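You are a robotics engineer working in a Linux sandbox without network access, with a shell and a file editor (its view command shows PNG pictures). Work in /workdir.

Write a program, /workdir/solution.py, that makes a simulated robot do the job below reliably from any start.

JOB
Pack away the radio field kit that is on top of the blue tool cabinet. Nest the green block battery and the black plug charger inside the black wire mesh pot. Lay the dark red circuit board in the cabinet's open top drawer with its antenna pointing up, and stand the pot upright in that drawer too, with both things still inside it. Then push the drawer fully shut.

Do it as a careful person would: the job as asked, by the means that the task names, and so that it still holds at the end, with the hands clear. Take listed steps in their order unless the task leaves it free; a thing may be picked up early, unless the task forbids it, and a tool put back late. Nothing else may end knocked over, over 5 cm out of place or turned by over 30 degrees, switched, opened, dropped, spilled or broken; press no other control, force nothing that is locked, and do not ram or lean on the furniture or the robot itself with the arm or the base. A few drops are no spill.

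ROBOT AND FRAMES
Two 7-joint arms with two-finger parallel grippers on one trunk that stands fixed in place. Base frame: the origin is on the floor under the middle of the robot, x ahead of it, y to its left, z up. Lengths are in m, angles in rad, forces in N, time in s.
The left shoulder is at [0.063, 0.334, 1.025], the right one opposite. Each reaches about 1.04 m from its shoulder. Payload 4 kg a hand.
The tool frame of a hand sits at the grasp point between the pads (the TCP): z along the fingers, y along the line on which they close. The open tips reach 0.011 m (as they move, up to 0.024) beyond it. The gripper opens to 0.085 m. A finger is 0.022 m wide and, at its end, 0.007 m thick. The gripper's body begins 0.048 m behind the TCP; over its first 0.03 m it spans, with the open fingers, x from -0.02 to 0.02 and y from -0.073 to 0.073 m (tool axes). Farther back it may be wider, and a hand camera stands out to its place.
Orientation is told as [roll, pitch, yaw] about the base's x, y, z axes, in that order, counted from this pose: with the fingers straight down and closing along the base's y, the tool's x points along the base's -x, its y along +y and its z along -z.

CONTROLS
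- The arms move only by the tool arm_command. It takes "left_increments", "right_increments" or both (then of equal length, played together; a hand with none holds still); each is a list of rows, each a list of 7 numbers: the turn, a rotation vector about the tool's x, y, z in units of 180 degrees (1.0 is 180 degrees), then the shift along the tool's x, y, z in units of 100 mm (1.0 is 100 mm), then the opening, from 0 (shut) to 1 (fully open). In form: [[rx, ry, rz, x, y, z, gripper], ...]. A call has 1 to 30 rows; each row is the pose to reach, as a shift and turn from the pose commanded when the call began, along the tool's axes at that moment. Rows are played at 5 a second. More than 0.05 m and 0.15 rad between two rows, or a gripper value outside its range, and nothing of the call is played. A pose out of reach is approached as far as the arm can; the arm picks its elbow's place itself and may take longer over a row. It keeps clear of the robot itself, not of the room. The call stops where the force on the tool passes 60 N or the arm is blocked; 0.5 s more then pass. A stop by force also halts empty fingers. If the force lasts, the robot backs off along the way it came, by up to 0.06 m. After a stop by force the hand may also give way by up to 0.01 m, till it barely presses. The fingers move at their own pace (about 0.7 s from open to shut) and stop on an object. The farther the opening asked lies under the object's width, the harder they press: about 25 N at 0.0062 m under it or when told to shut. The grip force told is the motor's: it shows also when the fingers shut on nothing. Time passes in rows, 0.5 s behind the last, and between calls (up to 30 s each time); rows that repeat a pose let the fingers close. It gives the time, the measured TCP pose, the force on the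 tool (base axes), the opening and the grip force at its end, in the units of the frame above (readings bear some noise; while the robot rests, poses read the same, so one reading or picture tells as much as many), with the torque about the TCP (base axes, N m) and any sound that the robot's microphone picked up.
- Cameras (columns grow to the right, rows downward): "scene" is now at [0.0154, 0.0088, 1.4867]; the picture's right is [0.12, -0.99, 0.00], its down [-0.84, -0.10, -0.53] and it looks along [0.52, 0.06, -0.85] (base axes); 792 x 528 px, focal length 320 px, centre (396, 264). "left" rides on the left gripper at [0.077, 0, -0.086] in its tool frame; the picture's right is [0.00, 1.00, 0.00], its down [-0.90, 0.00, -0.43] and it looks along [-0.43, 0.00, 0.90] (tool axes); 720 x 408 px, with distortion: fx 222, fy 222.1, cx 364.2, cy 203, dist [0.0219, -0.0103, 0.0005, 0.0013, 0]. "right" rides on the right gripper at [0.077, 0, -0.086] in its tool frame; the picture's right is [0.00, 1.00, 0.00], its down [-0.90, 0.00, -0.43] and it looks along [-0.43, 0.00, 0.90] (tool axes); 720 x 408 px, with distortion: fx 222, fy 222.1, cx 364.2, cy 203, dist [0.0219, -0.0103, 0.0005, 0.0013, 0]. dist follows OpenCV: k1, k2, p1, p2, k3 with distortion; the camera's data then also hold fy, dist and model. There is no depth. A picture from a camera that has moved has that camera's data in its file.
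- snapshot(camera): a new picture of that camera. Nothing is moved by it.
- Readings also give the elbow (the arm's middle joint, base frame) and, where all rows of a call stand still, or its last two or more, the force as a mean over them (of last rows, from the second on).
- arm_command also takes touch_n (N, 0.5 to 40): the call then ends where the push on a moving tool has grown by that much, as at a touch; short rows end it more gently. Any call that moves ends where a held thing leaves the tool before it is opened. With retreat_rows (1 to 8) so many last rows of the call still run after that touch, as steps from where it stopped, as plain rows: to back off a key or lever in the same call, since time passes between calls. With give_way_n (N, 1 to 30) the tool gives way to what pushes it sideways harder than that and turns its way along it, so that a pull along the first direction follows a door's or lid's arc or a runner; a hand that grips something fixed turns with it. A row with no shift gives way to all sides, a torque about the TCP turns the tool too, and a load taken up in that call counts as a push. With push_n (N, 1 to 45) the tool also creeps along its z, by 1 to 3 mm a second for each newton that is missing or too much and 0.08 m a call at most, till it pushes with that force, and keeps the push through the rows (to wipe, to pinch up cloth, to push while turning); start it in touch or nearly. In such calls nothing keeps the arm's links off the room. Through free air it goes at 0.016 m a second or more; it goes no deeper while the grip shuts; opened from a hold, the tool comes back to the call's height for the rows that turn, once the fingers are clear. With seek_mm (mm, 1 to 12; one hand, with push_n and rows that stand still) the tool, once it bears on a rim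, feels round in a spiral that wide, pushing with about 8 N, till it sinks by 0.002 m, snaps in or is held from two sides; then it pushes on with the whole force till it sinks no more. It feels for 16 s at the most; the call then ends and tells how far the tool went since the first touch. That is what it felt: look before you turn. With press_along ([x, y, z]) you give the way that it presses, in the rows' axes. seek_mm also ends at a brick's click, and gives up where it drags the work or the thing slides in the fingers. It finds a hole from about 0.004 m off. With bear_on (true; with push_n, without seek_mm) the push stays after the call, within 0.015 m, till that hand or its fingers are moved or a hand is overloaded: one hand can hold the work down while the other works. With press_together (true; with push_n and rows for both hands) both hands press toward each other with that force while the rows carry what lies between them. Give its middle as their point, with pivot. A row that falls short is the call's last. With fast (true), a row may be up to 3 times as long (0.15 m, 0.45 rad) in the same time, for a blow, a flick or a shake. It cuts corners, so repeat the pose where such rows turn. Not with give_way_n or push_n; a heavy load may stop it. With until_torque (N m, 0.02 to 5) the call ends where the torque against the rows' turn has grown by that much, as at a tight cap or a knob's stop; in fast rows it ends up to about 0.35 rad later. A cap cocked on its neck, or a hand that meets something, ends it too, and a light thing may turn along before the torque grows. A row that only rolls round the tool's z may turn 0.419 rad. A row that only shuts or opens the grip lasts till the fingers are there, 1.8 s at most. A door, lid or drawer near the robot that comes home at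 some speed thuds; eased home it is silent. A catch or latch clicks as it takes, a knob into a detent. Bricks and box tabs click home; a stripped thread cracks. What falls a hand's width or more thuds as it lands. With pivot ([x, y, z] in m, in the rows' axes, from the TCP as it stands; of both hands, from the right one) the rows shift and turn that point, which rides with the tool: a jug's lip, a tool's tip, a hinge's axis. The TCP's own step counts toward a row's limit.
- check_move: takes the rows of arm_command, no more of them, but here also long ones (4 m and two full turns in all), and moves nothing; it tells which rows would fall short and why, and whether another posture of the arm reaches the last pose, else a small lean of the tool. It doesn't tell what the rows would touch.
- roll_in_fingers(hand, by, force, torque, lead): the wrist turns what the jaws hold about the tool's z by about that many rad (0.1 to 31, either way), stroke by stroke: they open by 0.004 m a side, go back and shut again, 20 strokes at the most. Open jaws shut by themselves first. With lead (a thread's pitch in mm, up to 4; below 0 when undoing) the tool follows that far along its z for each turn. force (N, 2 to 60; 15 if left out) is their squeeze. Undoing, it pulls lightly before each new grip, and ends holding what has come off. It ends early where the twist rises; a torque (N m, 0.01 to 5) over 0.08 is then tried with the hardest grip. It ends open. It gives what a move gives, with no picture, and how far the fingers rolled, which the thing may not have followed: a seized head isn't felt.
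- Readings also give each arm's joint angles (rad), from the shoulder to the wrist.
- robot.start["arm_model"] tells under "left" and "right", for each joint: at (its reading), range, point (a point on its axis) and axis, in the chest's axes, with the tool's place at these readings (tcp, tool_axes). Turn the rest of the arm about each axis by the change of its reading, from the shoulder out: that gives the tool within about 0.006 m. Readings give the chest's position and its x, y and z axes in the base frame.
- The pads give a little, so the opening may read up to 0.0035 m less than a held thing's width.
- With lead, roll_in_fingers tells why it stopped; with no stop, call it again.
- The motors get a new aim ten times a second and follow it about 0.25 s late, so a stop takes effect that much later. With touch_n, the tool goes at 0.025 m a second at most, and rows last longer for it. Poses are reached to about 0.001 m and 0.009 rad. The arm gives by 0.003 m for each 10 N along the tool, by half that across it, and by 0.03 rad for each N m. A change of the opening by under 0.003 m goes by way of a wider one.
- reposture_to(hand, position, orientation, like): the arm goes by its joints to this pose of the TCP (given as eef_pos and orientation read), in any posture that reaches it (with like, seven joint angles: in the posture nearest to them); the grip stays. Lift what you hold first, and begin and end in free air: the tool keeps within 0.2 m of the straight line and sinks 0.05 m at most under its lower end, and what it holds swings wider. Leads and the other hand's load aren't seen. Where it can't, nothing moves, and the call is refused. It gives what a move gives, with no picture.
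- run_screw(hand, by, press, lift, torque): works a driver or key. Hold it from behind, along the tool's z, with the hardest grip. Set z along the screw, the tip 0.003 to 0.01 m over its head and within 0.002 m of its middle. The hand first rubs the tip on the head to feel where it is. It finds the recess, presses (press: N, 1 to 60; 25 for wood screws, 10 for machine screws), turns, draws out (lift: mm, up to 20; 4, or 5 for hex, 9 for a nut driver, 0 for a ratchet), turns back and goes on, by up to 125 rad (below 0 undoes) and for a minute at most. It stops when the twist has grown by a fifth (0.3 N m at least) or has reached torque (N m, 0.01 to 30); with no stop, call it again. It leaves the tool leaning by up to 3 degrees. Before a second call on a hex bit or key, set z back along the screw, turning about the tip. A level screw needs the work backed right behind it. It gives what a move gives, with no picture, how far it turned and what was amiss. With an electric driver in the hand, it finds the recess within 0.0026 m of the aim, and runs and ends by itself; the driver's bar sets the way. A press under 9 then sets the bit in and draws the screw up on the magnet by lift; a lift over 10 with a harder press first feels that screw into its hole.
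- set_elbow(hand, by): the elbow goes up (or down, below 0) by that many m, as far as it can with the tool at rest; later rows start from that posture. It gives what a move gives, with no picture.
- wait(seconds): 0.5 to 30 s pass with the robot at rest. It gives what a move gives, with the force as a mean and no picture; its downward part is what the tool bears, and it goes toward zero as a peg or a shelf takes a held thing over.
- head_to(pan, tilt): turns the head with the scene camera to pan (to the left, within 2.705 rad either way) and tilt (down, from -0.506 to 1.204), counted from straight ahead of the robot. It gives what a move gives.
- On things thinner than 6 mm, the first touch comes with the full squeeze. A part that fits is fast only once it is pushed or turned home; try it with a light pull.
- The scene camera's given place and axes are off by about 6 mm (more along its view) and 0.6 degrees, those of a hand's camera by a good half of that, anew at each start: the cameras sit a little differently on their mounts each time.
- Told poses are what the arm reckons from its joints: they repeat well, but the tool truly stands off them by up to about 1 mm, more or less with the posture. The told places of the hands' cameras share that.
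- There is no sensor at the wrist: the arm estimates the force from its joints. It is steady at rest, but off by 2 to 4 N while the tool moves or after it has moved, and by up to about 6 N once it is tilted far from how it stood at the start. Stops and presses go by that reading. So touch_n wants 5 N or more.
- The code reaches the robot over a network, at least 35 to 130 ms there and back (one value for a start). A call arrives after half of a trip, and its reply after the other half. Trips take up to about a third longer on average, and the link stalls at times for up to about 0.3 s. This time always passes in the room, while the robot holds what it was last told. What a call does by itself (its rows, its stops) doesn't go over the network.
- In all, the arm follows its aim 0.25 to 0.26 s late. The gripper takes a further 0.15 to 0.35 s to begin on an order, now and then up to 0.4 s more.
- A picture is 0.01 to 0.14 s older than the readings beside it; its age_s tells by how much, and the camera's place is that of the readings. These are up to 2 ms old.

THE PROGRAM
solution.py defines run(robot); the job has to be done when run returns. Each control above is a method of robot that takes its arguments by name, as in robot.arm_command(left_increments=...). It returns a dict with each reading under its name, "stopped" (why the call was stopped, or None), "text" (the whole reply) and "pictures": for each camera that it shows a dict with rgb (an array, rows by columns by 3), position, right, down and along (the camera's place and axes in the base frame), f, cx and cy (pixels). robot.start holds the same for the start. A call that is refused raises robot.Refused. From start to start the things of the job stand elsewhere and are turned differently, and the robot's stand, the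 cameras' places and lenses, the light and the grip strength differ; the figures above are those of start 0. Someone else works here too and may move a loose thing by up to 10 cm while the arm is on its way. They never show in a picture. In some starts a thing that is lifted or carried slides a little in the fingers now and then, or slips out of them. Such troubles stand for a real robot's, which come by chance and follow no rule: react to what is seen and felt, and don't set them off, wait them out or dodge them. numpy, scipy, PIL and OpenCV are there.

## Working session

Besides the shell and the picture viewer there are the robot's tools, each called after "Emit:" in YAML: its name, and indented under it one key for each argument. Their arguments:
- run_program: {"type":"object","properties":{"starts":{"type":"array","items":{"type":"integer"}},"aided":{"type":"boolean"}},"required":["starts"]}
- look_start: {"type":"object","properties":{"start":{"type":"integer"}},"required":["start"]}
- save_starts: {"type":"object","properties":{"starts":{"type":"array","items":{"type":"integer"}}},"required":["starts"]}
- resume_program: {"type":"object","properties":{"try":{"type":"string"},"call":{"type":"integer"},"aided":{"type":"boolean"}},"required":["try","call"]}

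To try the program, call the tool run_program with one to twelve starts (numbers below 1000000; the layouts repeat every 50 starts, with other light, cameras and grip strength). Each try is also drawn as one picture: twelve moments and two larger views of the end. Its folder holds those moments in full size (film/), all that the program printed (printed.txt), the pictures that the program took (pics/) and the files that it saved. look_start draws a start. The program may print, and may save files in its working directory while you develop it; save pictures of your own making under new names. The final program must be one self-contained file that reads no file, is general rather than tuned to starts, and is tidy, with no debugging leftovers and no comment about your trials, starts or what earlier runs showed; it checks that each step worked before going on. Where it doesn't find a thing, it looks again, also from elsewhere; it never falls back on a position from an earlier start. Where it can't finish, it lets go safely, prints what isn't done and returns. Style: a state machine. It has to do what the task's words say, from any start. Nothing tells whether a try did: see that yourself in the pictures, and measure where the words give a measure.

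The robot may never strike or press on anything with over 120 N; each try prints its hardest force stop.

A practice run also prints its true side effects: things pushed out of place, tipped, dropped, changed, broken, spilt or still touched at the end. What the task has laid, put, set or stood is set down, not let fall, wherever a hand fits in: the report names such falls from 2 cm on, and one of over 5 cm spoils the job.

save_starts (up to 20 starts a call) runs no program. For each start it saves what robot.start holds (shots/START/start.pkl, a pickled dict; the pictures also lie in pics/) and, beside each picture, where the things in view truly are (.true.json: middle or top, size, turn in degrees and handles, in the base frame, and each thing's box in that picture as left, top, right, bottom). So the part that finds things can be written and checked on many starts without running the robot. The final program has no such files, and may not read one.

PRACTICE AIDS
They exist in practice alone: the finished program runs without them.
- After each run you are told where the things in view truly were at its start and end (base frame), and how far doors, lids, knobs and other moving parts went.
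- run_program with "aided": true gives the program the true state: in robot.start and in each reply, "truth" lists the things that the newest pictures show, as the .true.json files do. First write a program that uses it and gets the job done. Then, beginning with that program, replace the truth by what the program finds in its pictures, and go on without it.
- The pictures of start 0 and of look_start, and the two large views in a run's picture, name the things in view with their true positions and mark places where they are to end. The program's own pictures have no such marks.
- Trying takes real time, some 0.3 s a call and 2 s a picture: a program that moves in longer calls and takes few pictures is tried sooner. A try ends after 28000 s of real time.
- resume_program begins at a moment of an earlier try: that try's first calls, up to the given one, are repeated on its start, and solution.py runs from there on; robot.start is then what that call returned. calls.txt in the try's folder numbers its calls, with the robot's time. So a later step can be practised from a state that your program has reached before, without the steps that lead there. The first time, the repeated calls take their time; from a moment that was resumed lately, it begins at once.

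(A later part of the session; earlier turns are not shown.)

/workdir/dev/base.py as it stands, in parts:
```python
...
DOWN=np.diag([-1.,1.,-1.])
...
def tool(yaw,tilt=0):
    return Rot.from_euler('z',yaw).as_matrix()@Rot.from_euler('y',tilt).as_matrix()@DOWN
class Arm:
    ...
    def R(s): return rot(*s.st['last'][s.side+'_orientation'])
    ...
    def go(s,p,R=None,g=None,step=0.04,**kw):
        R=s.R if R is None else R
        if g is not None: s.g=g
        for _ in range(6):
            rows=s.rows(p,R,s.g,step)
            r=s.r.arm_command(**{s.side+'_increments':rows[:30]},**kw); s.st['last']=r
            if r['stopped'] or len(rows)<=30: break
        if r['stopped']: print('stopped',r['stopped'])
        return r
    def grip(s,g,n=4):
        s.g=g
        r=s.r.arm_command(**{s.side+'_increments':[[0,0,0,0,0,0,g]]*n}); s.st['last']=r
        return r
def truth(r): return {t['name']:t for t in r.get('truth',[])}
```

View /workdir/v/chg.png

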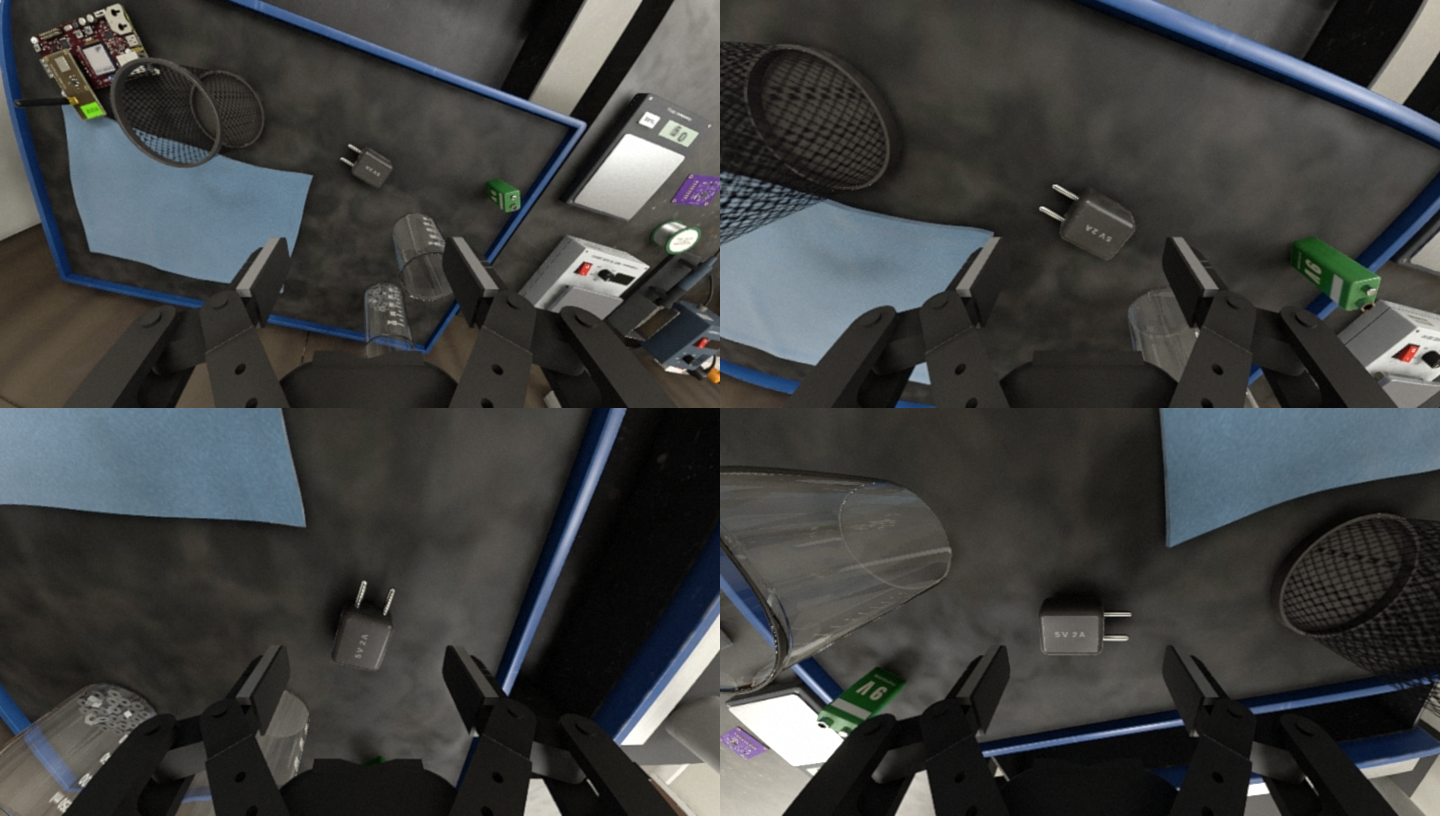

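View /workdir/v/brd.png

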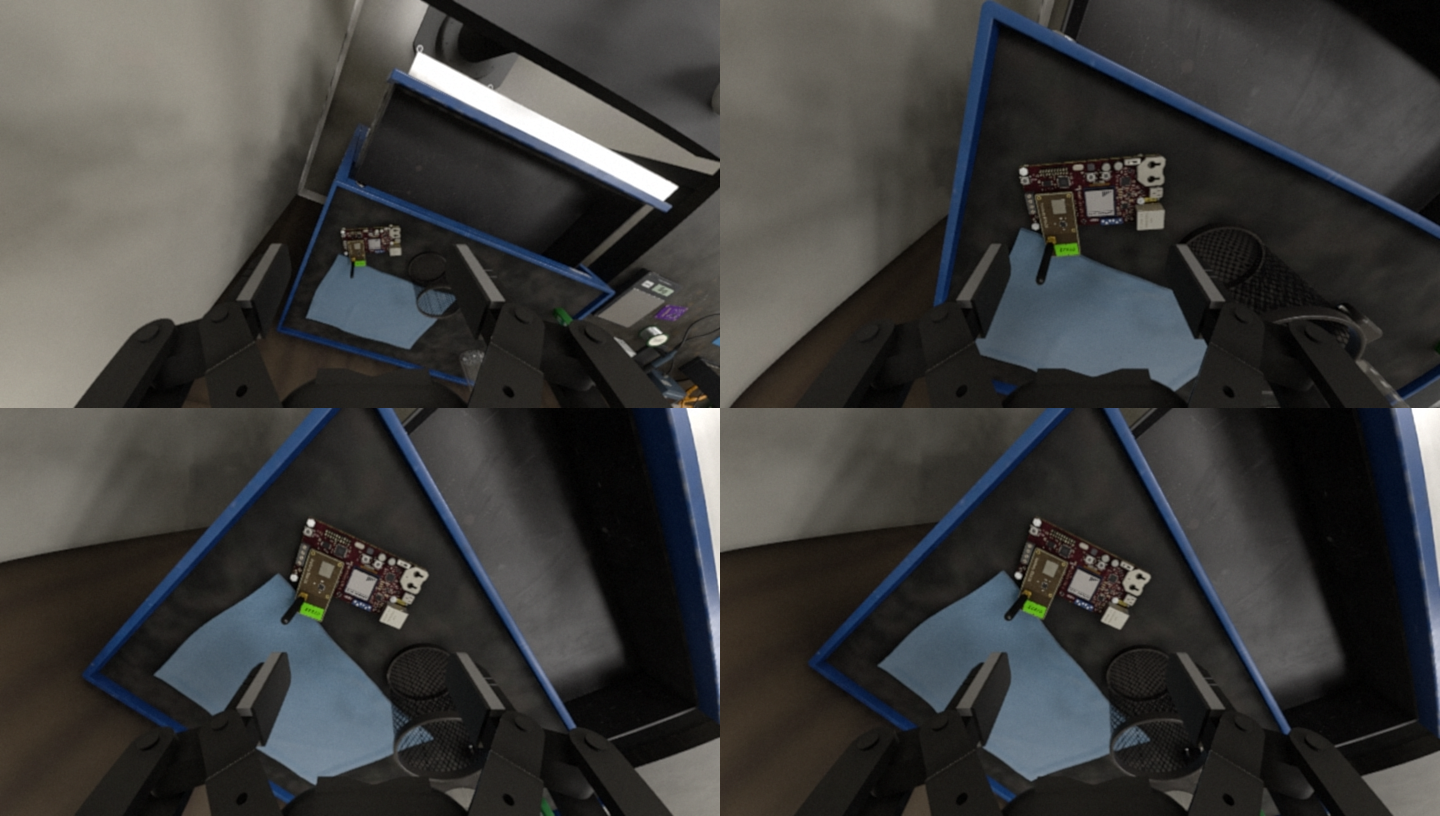

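View /workdir/v/pot.png

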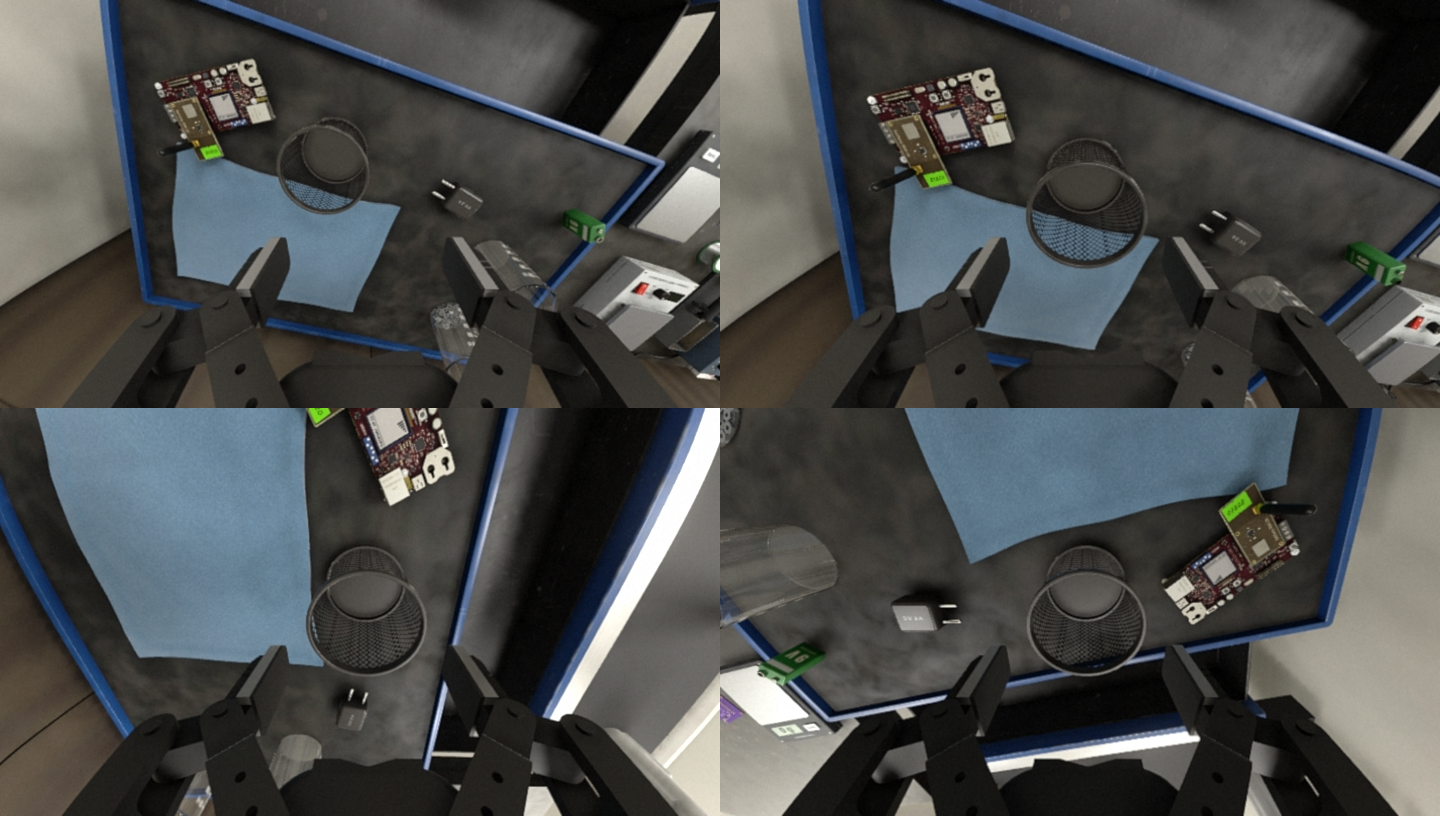

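View /workdir/v/bat.png

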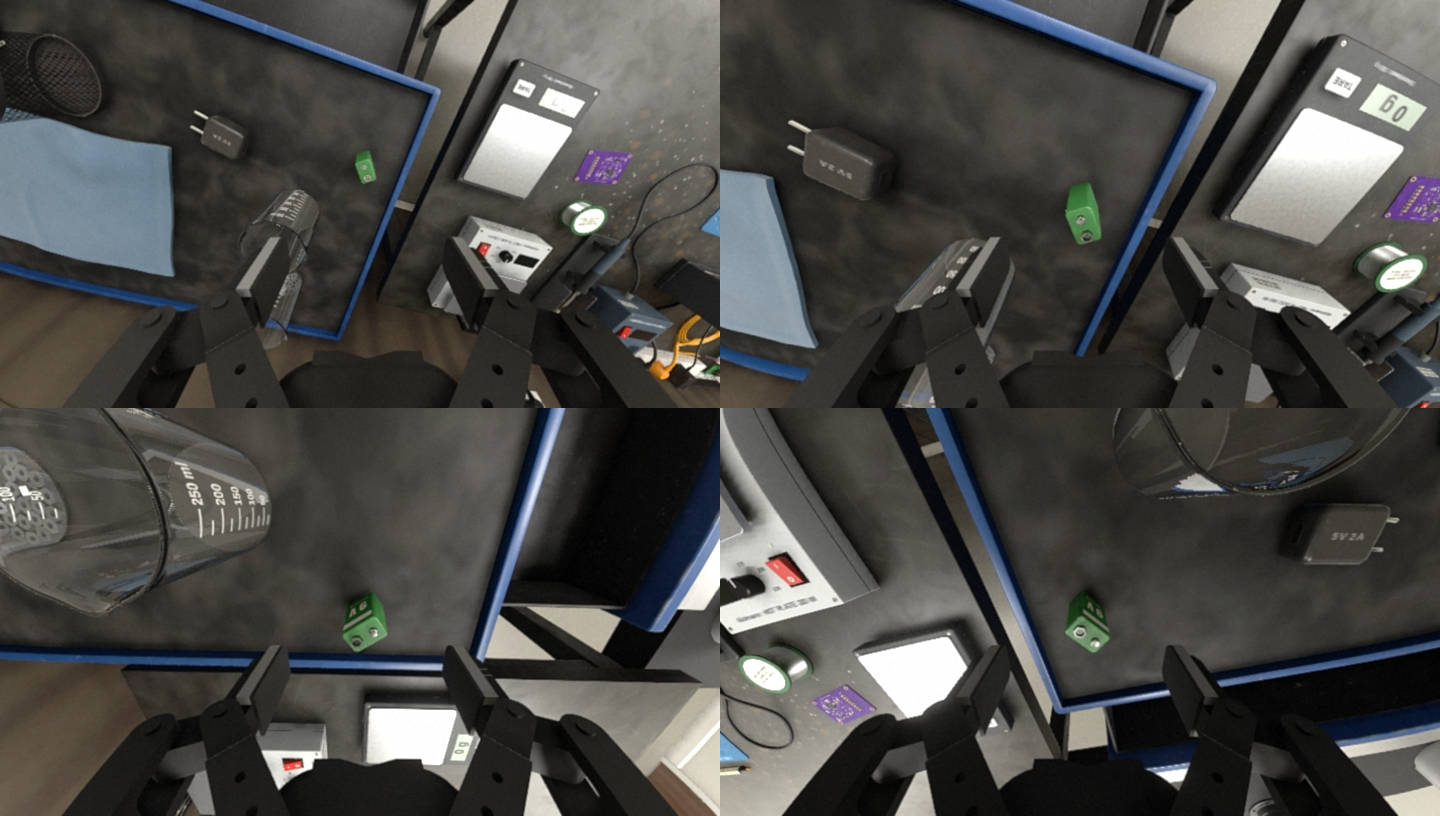

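View /workdir/v/sc.png

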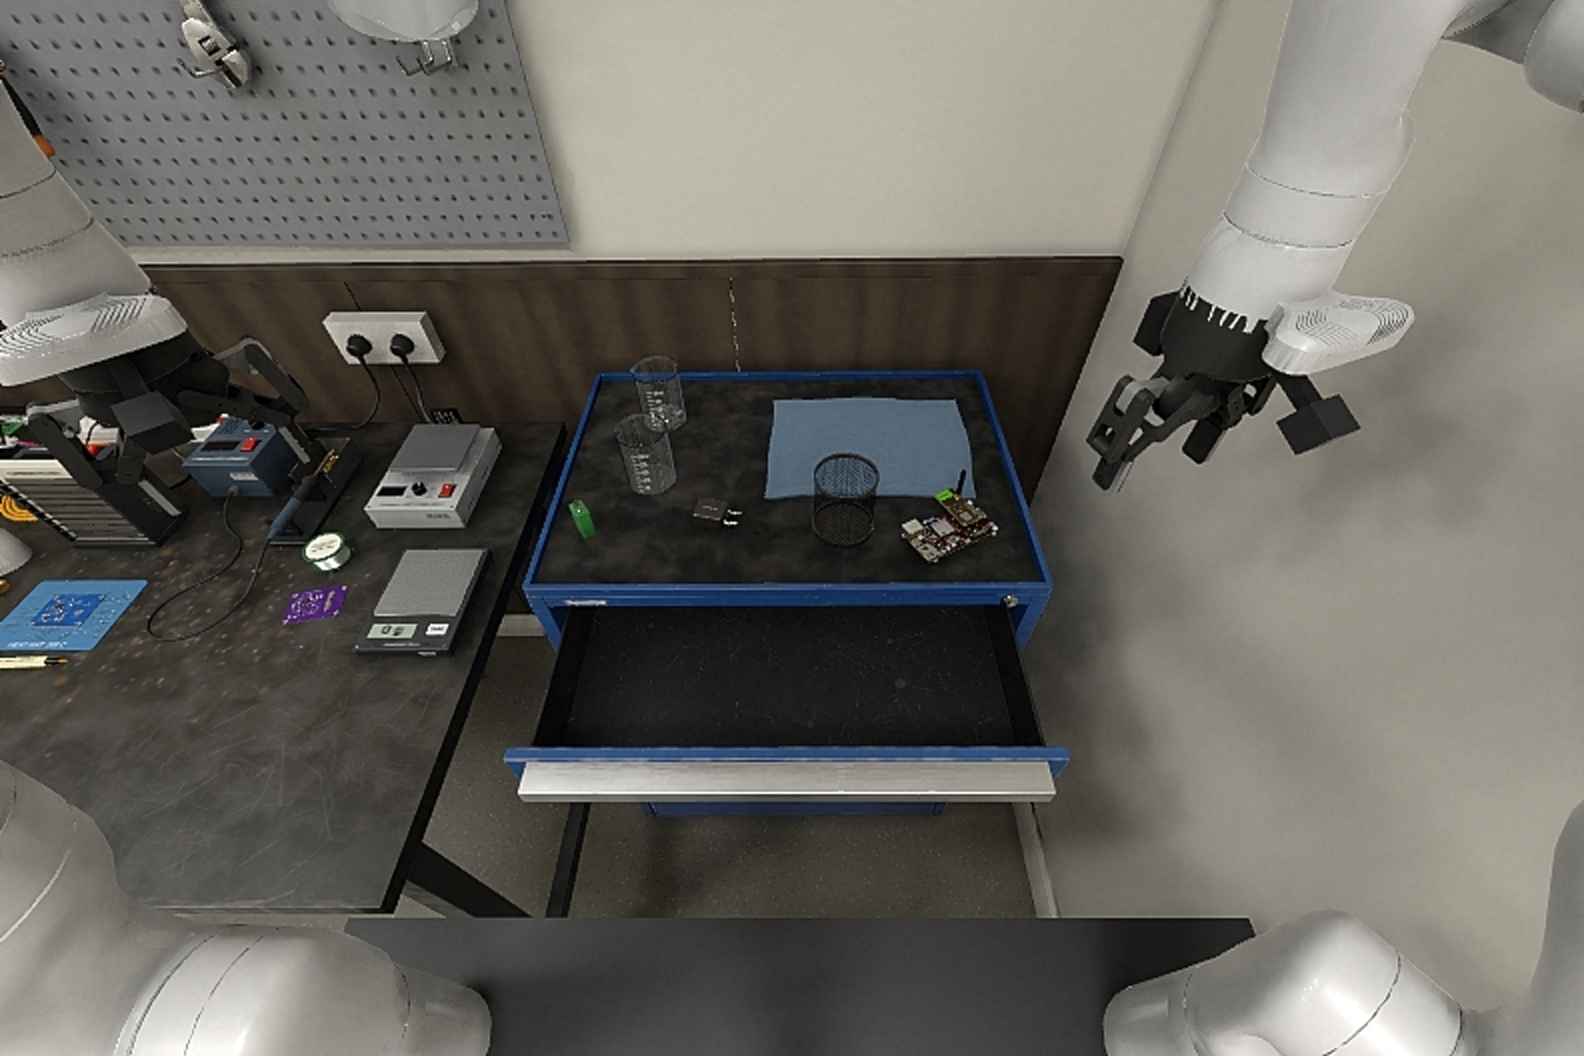

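```bash
cd /workdir; cat >> dev/base.py <<'E'
SH=np.array([0.06,0.33,1.025]); L1,L2,L3=0.4208,0.3143,0.3097
def ik(side,p,R,swivel=0.0):
    m=np.array([1,1 if side=='left' else -1,1.])
    p=np.asarray(p)*m; x=R[:,0]*m; z=R[:,2]*m
    w=p-L3*z-SH; d=np.linalg.norm(w)
    if d>L1+L2-0.003: return None
    u=w/d; a=(L1**2-L2**2+d*d)/(2*d); h=np.sqrt(L1**2-a*a)
    up=np.array([0,0,1.])-u[2]*u; up/=np.linalg.norm(up)
    e=a*u+h*(np.cos(swivel)*up+np.sin(swivel)*np.cross(u,up))
    a1=e/L1; a2=(w-e)/L2
    n4=np.cross(a1,a2); n4/=np.linalg.norm(n4)
    n2=np.cross([0,0,1.],a1); n2/=np.linalg.norm(n2)
    if n2@n4<0: n2=-n2
    n6=np.cross(a2,z); n6/=np.linalg.norm(n6)
    ang=lambda a,b,ax: np.arctan2(np.cross(a,b)@ax,a@b)
    Z=np.array([0,0,1.])
    return np.array([ang(np.array([0,1.,0]),n2,-Z),ang(Z,a1,n2),ang(n2,n4,a1),ang(a1,a2,n4),ang(n4,n6,a2),ang(a2,z,n6),ang(np.cross(z,n6),x,z)])
def rpy(R): return Rot.from_matrix(R@DOWN).as_euler('xyz')
def post(A,p,R,sw=0.0):
    q=ik(A.side,p,R,sw); t0=A.st['last']['clock']
    r=A.r.reposture_to(hand=A.side,position=[float(v) for v in p],orientation=[float(v) for v in rpy(R)],like=[float(v) for v in q]); A.st['last']=r
    print('post',A.side,np.round(q,2),np.round(A.q,2),r['stopped'],'dt',round(r['clock']-t0,1),'err',np.round((A.p-p)*1000,1),r[A.side+'_elbow'])
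    return r
E
python3 - <<'E'
exec(open('dev/base.py').read())
print(ik('left',[0.3557,0.122,1.2037],tool(0)), '0.611, 0.131, 0.0, 1.211, 0.002, 1.799, 2.534')
for sw in(-0.4,-0.3,0.3,0.4):print(sw,ik('left',[0.6172,0.1045,0.9104],tool(2.9),sw))
print('0.719  0.881  0.766  1.105 -0.576  1.358  0.211')
for sw in(-0.3,0.3):print(ik('right',[0.4343,-0.1509,1.1389],tool(0),sw))
print('0.035, 0.293, -0.59, 1.265, 0.161, 1.63, 2.546')
E
```

```text
[ 6.13014653e-01  1.32070600e-01  2.24994114e-16  1.20999582e+00
 -4.87028546e-17  1.79952624e+00  2.52857800e+00] 0.611, 0.131, 0.0, 1.211, 0.002, 1.799, 2.534
-0.4 [ 0.15387882  0.84660213 -0.517259    1.08489905  0.39441825  1.3012591
 -0.38313566]
-0.3 [ 0.20707025  0.82729532 -0.39180322  1.08489905  0.29766702  1.2812885
 -0.32552671]
0.3 [ 0.56203637  0.82729532  0.39180322  1.08489905 -0.29766702  1.2812885
  0.0396054 ]
0.4 [ 0.61522781  0.84660213  0.517259    1.08489905 -0.39441825  1.3012591
  0.09721434]
0.719  0.881  0.766  1.105 -0.576  1.358  0.211
[-0.08354306  0.30149766 -0.77036629  1.28032874  0.20880832  1.64015226
  2.49249639]
[ 0.97613226  0.30149766  0.77036629  1.28032874 -0.20880832  1.64015226
  2.89809972]
0.035, 0.293, -0.59, 1.265, 0.161, 1.63, 2.546
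```

```bash
cd /workdir; cat > dev/e2.py <<'E'
def run(robot):
    st={'last':robot.start}
    L,R=Arm(robot,'left',st),Arm(robot,'right',st)
    T=truth(robot.start)
    shots=[]
    def snap(c):
        r=robot.snapshot(camera=c); r['state']={k:v for k,v in st['last'].items() if k!='pictures'}; shots.append(r)
        return r
    def show(n):
        t=truth(snap('left')).get(n); print(n,t and {k:t[k] for k in('centre','yaw','tilt','foot_top_z')})
    st['last']=robot.head_to(pan=0,tilt=0.85)
    post(R,[0.35,-0.28,1.15],tool(-np.pi/2))
    post(L,[0.45,0.2,1.12],tool(np.pi))
    snap('scene');snap('right');snap('left')
    print(robot.set_elbow(hand='left',by=0.2)['text'][:600])
    pot=np.array(T['pen pot']['centre'])
    post(L,[pot[0],pot[1],1.0],tool(np.pi-0.6))
    for w in (0.004,0.018,0.026,0.036,0.046):
        L.go([pot[0],pot[1],0.96],g=w/0.085); L.grip(w/0.085)
        r=L.go([pot[0],pot[1],0.89],touch_n=6)
        print('depth',w,r['left_grip_width'],L.p,r['left_ft_force'])
        snap('left')
        L.go([pot[0],pot[1],0.97])
    show('pen pot')
    c=T['plug charger']; y=np.radians(c['yaw'])+2*np.pi; c=np.array(c['centre'])
    b=c-0.009*np.array([np.cos(y),np.sin(y),0])
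    L.go([pot[0],pot[1],1.0],g=0.7)
    post(L,[b[0],b[1],1.0],tool(y))
    L.go([b[0],b[1],0.881]); r=L.grip(0); print(r['text'][:330])
    snap('left')
    L.go([b[0],b[1],1.0]);
    d=pot-0.006*np.array([np.cos(y),np.sin(y),0])
    L.go([d[0],d[1],1.0]); snap('left')
    r=L.go([d[0],d[1],0.935],touch_n=6); print(L.p)
    r=L.grip(0.042/0.085); print(r['text'][-300:]); L.go([d[0],d[1],1.0]); show('plug charger')
    c=T['block battery']; y=np.radians(c['yaw'])+np.pi; c=np.array(c['centre'])
    post(L,[c[0],c[1],1.0],tool(y))
    L.go([c[0],c[1],0.902]); r=L.grip(0); print(r['text'][:330]); snap('left')
    L.go([c[0],c[1],1.02]);L.go([pot[0],pot[1],1.02]);snap('left')
    r=L.go([pot[0],pot[1],0.93],touch_n=6); print(L.p)
    r=L.grip(0.026/0.085); print(r['text'][-300:]); L.go([pot[0],pot[1],1.0]); show('block battery');show('plug charger')
    pickle.dump(shots,open('shots.pkl','wb'))
E
cat dev/base.py dev/e2.py > solution.py
```

```text
(no output)
```

Emit:
run_program:
  starts: [0]
  aided: true

```text
start 0: the program ran to its end; ended at 90 s after 58 calls; force stops 0; side effects: none; picture: runs/005_start0/film.png
truly, at the start (base frame, m): block battery middle [0.601, 0.283, 0.874], turned 36.0 degrees; pen pot middle [0.606, -0.065, 0.899], turned -93.0 degrees; plug charger middle [0.617, 0.105, 0.862], turned -104.0 degrees; dark red radio development board middle [0.59, -0.206, 0.858], turned 28.0 degrees; top tool cabinet drawer inside top [0.516, 0.01, 0.706], turned -90.0 degrees; top tool cabinet drawer middle [0.419, 0.01, 0.741], slid to 0.2 (shut 0.0, open 0.375); stub antenna middle [0.642, -0.224, 0.896], turned 28.0 degrees; radio module middle [0.627, -0.222, 0.867], turned 28.0 degrees; blue dust cloth middle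 [0.771, -0.112, 0.853], its own corners [[0.655, 0.042, 0.855], [0.653, -0.255, 0.854], [0.877, -0.262, 0.855], [0.879, 0.035, 0.853]], 100% lying open
truly, at the end (base frame, m): block battery middle [0.608, -0.064, 0.972], turned 36.0 degrees; pen pot middle [0.628, -0.034, 0.899], turned -92.0 degrees; plug charger middle [0.513, -0.241, 0.87], turned 155.0 degrees; dark red radio development board middle [0.59, -0.207, 0.858], turned 28.0 degrees; top tool cabinet drawer inside top [0.516, 0.01, 0.706], turned -90.0 degrees; top tool cabinet drawer middle [0.419, 0.01, 0.741], slid to 0.2 (shut 0.0, open 0.375); stub antenna middle [0.642, -0.224, 0.896], turned 28.0 degrees; radio module middle [0.627, -0.222, 0.867], turned 28.0 degrees; blue dust cloth middle [0.771, -0.112, 0.853], its own corners [[0.656, 0.042, 0.855], [0.653, -0.254, 0.854], [0.877, -0.262, 0.855], [0.879, 0.035, 0.853]], 100% lying open; empty beaker middle [0.7, 0.21, 0.897], turned -90.0 degrees; beaker of nuts middle [0.84, 0.21, 0.897], turned -90.0 degrees
truly, parts that move: top tool cabinet drawer slides from 0 (shut) to 375 (open) mm: 200 at the start, 200 to 200 on the way, 200 at the end; TARE key slides from 0 (shut) to 2 (open) mm: -0 at the start, -0 to -0 on the way, -0 at the end; development board RESET button slides from 0 (shut) to 1 (open) mm: -0 at the start, -0 to -0 on the way, -0 at the end; BTN1 button slides from 0 (shut) to 1 (open) mm: -0 at the start, -0 to -0 on the way, -0 at the end; BTN0 button slides from 0 (shut) to 1 (open) mm: -0 at the start, -0 to -0 on the way, -0 at the end; hot plate switch turns from -12 (shut) to 12 (open) degrees: -12 at the start, -12 to -12 on the way, -12 at the end; hot plate heat knob turns from -120 (shut) to 120 (open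) degrees: -0 at the start, -0 to -0 on the way, -0 at the end; hot plate cooling rotor turns from 0 (shut) to 360 (open) degrees: 0 at the start, 0 to 0 on the way, 0 at the end
anded pose now lies on the row's line, as far along as the tool got
depth 0.046 0.0461 [ 0.6064 -0.0652  0.9001] [0.4, -1.8, 1.1]
pen pot {'centre': [0.628, -0.034, 0.899], 'yaw': -92.0, 'tilt': 0, 'foot_top_z': [0.85, 0.948]}
post left [ 0.37  0.75  0.    0.9  -0.    1.49 -1.7 ] [ 0.37  0.74  0.02  0.9  -0.02  1.49 -1.68] None dt 5.5 err [ 0.6  0.1 -0.1] [0.328, 0.2308, 1.3339]
clock: 62.4
left_eef_pos: [0.618, 0.1142, 0.8815]
left_orientation: [0.0, -0.003, -1.815]
left_ft_force: [-0.5, -0.8, 0.4]
left_mean force: [-0.61, -0.69, 0.5]
left_moment: [0.29, -0.22, -0.16]
left_grip_width: 0.0358
left_gripper_force: 24.9
left_joint angles: [0.379, 0.82, 0.028, 1.145, -0.026, 1.176, -1.677]
left_elbow: [0.34
stopped stopped in row 1 (left hand): the force on the tool changed by as much as was asked; the commanded pose now lies on the row's line, as far along as the tool got
[ 0.608  -0.0596  0.9796]
joint angles: [0.185, -0.049, 0.014, 1.573, 0.003, 1.616, 1.403]
right_elbow: [0.0412, -0.339, 1.4451]
left joints allow a turn about the tool's z of: [5.061, -1.222]
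chest position: [-0.0001, 0.0, 1.0247]
chest axes: [[1.0, 0.0, 0.0], [0.0, 1.0, 0.0], [0.0, 0.0, 1.0]]
head pan, tilt: [-0.002, 0.85]
plug charger {'centre': [0.606, -0.069, 0.96], 'yaw': -104.0, 'tilt': 0, 'foot_top_z': [0.948, 0.972]}
post left [ 0.09  0.59 -0.    1.18  0.    1.37 -0.71] [ 0.07  0.59 -0.02  1.18  0.01  1.36 -0.72] None dt 4.4 err [-0.1  0.4 -0.5] [0.2952, 0.3182, 1.374]
clock: 77.8
left_eef_pos: [0.601, 0.2825, 0.9025]
left_orientation: [0.0, 0.0, -2.512]
left_ft_force: [1.2, -0.6, 0.1]
left_mean force: [1.25, -0.59, 0.39]
left_moment: [0.01, 0.06, -0.02]
left_grip_width: 0.0176
left_gripper_force: 24.7
left_joint angles: [0.077, 0.674, -0.014, 1.365, 0.01, 1.103, -0.723]
left_elbow: [0.3221, 0
stopped stopped in row 2 (left hand): the force on the tool changed by as much as was asked; the commanded pose now lies on the row's line, as far along as the tool got
[ 0.6062 -0.065   1.0004]
joint angles: [0.185, -0.049, 0.014, 1.573, 0.003, 1.616, 1.403]
right_elbow: [0.0412, -0.339, 1.4451]
left joints allow a turn about the tool's z of: [4.363, -1.571]
chest position: [-0.0001, 0.0, 1.0247]
chest axes: [[1.0, 0.0, 0.0], [0.0, 1.0, 0.0], [0.0, 0.0, 1.0]]
head pan, tilt: [-0.002, 0.85]
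block battery {'centre': [0.608, -0.064, 0.972], 'yaw': 36.0, 'tilt': 0, 'foot_top_z': [0.948, 0.996]}
plug charger {'centre': [0.513, -0.241, 0.87], 'yaw': 155.0, 'tilt': 15, 'foot_top_z': [0.849, 0.891]}
```

```bash
cd /workdir; grep -E "^(post|depth|pen|plug|block|stopped)" runs/005_start0/printed.txt | cut -c1-220; python3 - <<'E'
import pickle,cv2,numpy as np,glob
S=pickle.load(open('runs/005_start0/shots.pkl','rb'))
ims=[list(s['pictures'].values())[0]['rgb'][...,::-1] for s in S]
print(len(ims))
a=[ims[i] for i in (1,3,4,5,6,7)]
cv2.imwrite('v/a.png',np.vstack([np.hstack(a[:2]),np.hstack(a[2:4]),np.hstack(a[4:])]))
E
```

```text
post right [ 0.17 -0.05 -0.    1.57 -0.    1.62  1.4 ] [ 0.19 -0.05  0.02  1.57  0.    1.61  1.4 ] None dt 4.1 err [0.2 0.4 0.1] [0.0411, -0.3389, 1.4449]
post left [ 0.32  0.23 -0.    1.35 -0.    1.56 -0.32] [ 0.33  0.23  0.02  1.36 -0.01  1.55 -0.31] None dt 9.0 err [0.1 0.3 0. ] [0.153, 0.3039, 1.4339]
post left [ 0.63  1.09  0.    0.2  -0.    1.86 -0.03] [ 0.62  1.09 -0.02  0.18  0.02  1.87 -0.02] None dt 5.0 err [-0.4 -0.8 -0.3] [0.3669, 0.1161, 1.2179]
stopped stopped in row 1 (left hand): the force on the tool changed by as much as was asked; the commanded pose now lies on the row's line, as far along as the tool got
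depth 0.004 0.0038 [ 0.6065 -0.0659  0.9723] [-0.3, -0.5, 2.0]
stopped stopped in row 1 (left hand): the force on the tool changed by as much as was asked; the commanded pose now lies on the row's line, as far along as the tool got
depth 0.018 0.023 [ 0.6057 -0.0646  0.9602] [-0.4, -0.3, 1.8]
stopped stopped in row 2 (left hand): the force on the tool changed by as much as was asked; the commanded pose now lies on the row's line, as far along as the tool got
depth 0.026 0.0259 [ 0.6062 -0.0657  0.9001] [-0.1, -2.7, 0.4]
stopped stopped in row 2 (left hand): the force on the tool changed by as much as was asked; the commanded pose now lies on the row's line, as far along as the tool got
depth 0.036 0.0358 [ 0.6061 -0.0659  0.9001] [1.0, -0.9, 1.7]
stopped stopped in row 2 (left hand): the force on the tool changed by as much as was asked; the commanded pose now lies on the row's line, as far along as the tool got
depth 0.046 0.0461 [ 0.6064 -0.0652  0.9001] [0.4, -1.8, 1.1]
pen pot {'centre': [0.628, -0.034, 0.899], 'yaw': -92.0, 'tilt': 0, 'foot_top_z': [0.85, 0.948]}
post left [ 0.37  0.75  0.    0.9  -0.    1.49 -1.7 ] [ 0.37  0.74  0.02  0.9  -0.02  1.49 -1.68] None dt 5.5 err [ 0.6  0.1 -0.1] [0.328, 0.2308, 1.3339]
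stopped stopped in row 1 (left hand): the force on the tool changed by as much as was asked; the commanded pose now lies on the row's line, as far along as the tool got
plug charger {'centre': [0.606, -0.069, 0.96], 'yaw': -104.0, 'tilt': 0, 'foot_top_z': [0.948, 0.972]}
post left [ 0.09  0.59 -0.    1.18  0.    1.37 -0.71] [ 0.07  0.59 -0.02  1.18  0.01  1.36 -0.72] None dt 4.4 err [-0.1  0.4 -0.5] [0.2952, 0.3182, 1.374]
stopped stopped in row 2 (left hand): the force on the tool changed by as much as was asked; the commanded pose now lies on the row's line, as far along as the tool got
block battery {'centre': [0.608, -0.064, 0.972], 'yaw': 36.0, 'tilt': 0, 'foot_top_z': [0.948, 0.996]}
plug charger {'centre': [0.513, -0.241, 0.87], 'yaw': 155.0, 'tilt': 15, 'foot_top_z': [0.849, 0.891]}
16
```

View /workdir/v/a.png

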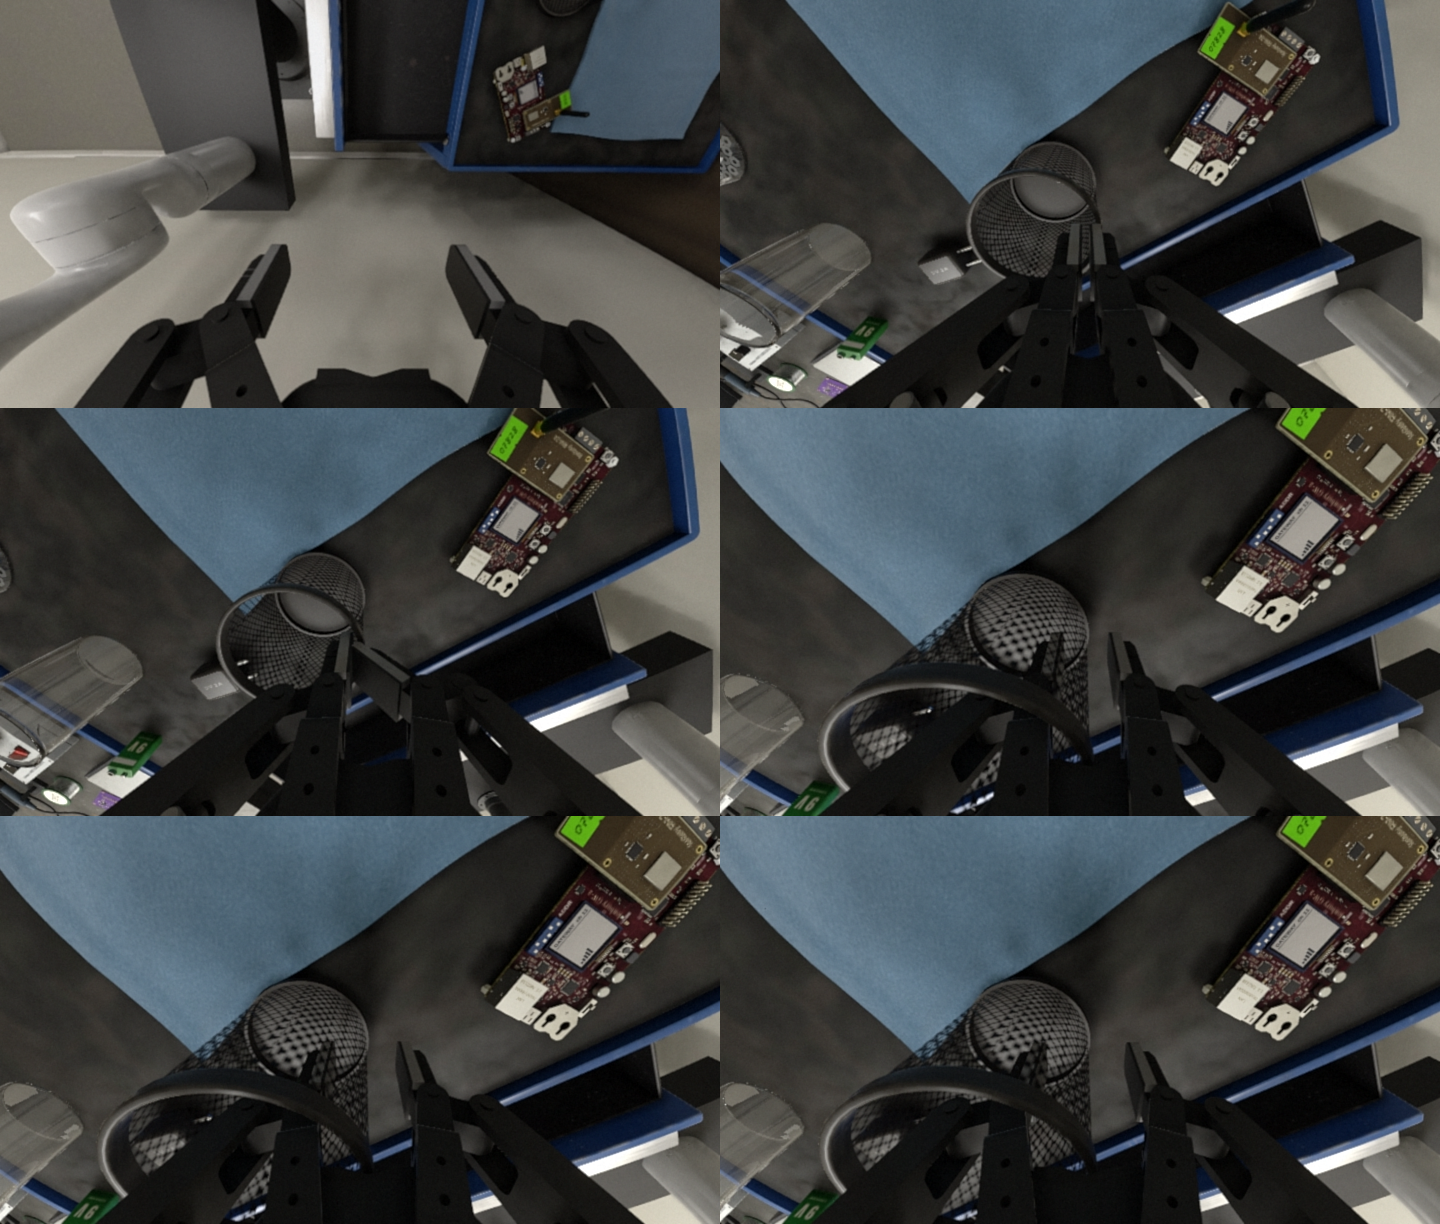

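```bash
cd /workdir; python3 - <<'E'
import pickle,cv2,numpy as np,glob
S=pickle.load(open('runs/005_start0/shots.pkl','rb'))
for i,s in enumerate(S[:6]):
    T={t['name']:t for t in s['truth']}
    print(i,list(s['pictures']),s['state']['clock'],T.get('pen pot',{}).get('centre'),s['state']['left_eef_pos'])
E
head -20 runs/005_start0/calls.txt; ls runs/005_start0/film; sed -n 3,22p runs/005_start0/printed.txt | cut -c1-200
```

```text
0 ['scene'] 14.3 [0.606, -0.065, 0.899] [0.4501, 0.2003, 1.12]
1 ['right'] 14.3 [0.606, -0.065, 0.899] [0.4501, 0.2003, 1.12]
2 ['left'] 14.3 [0.606, -0.065, 0.899] [0.4501, 0.2003, 1.12]
3 ['left'] 23.4 [0.624, -0.041, 0.899] [0.6065, -0.0659, 0.9723]
4 ['left'] 28.9 [0.629, -0.031, 0.899] [0.6057, -0.0646, 0.9602]
5 ['left'] 36.1 [0.627, -0.033, 0.899] [0.6062, -0.0657, 0.9001]
1 1.2 s head_to
2 5.3 s reposture_to
3 14.3 s reposture_to
4 14.4 s snapshot
5 14.6 s snapshot
6 14.7 s snapshot
7 15.6 s set_elbow
8 19.3 s reposture_to
9 20.8 s arm_command
10 22.2 s arm_command
11 23.4 s arm_command
12 23.5 s snapshot
13 24.3 s arm_command
14 26.3 s arm_command
15 27.7 s arm_command
16 28.9 s arm_command
17 29.1 s snapshot
18 29.9 s arm_command
19 31.2 s arm_command
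20 32.6 s arm_command
00_0s.png
01_5s.png
02_14s.png
03_21s.png
04_26s.png
05_33s.png
06_44s.png
07_51s.png
08_59s.png
09_66s.png
10_85s.png
11_90s.png
clock: 15.6
left_eef_pos: [0.45, 0.2003, 1.1201]
left_orientation: [0.004, 0.002, 3.14]
left_ft_force: [0.3, -0.9, 0.6]
left_moment: [-0.01, -0.07, -0.03]
left_grip_width: 0.0851
left_gripper_force: 0.0
left_joint angles: [0.333, 0.23, 0.024, 1.356, -0.009, 1.553, -0.309]
left_elbow: [0.152, 0.3039, 1.4339]
left hand out of reach, approached as far as the arm can: row 1
right_eef_pos: [0.3504, -0.2796, 1.15]
right_orientation: [0.002, -0.002, -1.567]
right_ft_force: [1.4, 1.5, 0.1]
right_moment: [-0.19, 0.15, 0.13]
right_grip_width: 0.0851
right_gripper_force: 0.1
right_joint angles: [0.185, -
post left [ 0.63  1.09  0.    0.2  -0.    1.86 -0.03] [ 0.62  1.09 -0.02  0.18  0.02  1.87 -0.02] None dt 5.0 err [-0.4 -0.8 -0.3] [0.3669, 0.1161, 1.2179]
stopped stopped in row 1 (left hand): the force on the tool changed by as much as was asked; the commanded pose now lies on the row's line, as far along as the tool got
depth 0.004 0.0038 [ 0.6065 -0.0659  0.9723] [-0.3, -0.5, 2.0]
```

View /workdir/runs/005_start0/film.png

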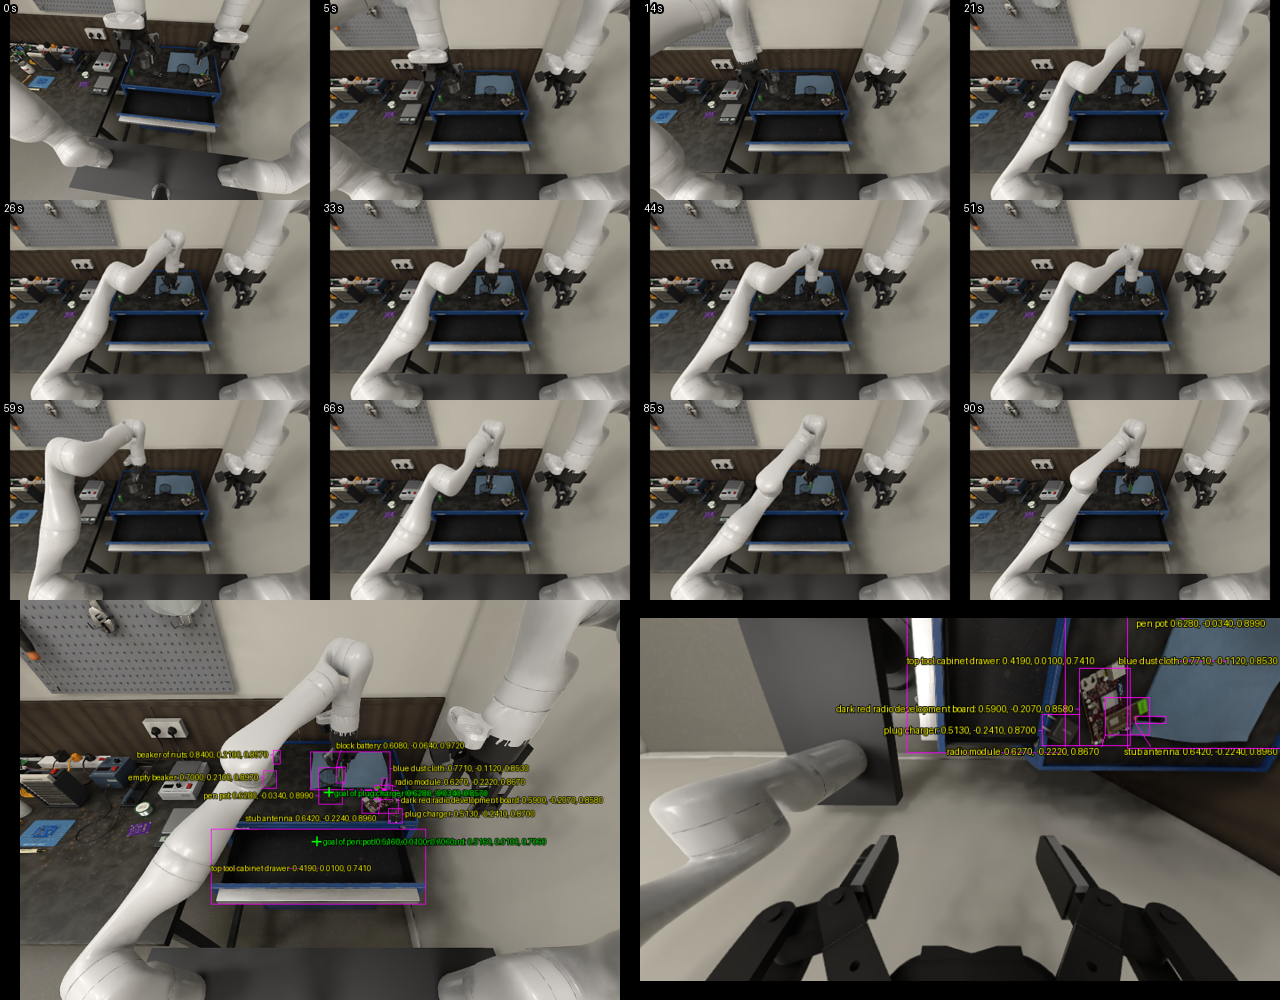

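```bash
cd /workdir; python3 - <<'E'
s=open('dev/e2.py').read()
s=s.replace("L.go([pot[0],pot[1],0.96],g=w/0.085); L.grip(w/0.085)","L.grip(w/0.085); L.go([pot[0],pot[1],0.96])")
s=s.replace("L.go([pot[0],pot[1],0.97])\n","L.go([pot[0],pot[1],0.98])\n")
s=s.replace("    print(robot.set_elbow(hand='left',by=0.2)['text'][:600])\n","")
s=s.replace("snap('scene');snap('right');snap('left')","")
s=s.replace("print(r['text'][-300:])","print(r['text'][-60:])").replace("print(r['text'][:330])","print(r['left_grip_width'])")
s=s.replace("print('stopped'","#print('stopped'")
open('dev/e2.py','w').write(s)
E
sed -i "s/print('stopped',r\['stopped'\])/print('stopped',r['stopped'][:70])/" dev/base.py
cat dev/base.py dev/e2.py > solution.py
```

```text
(no output)
```

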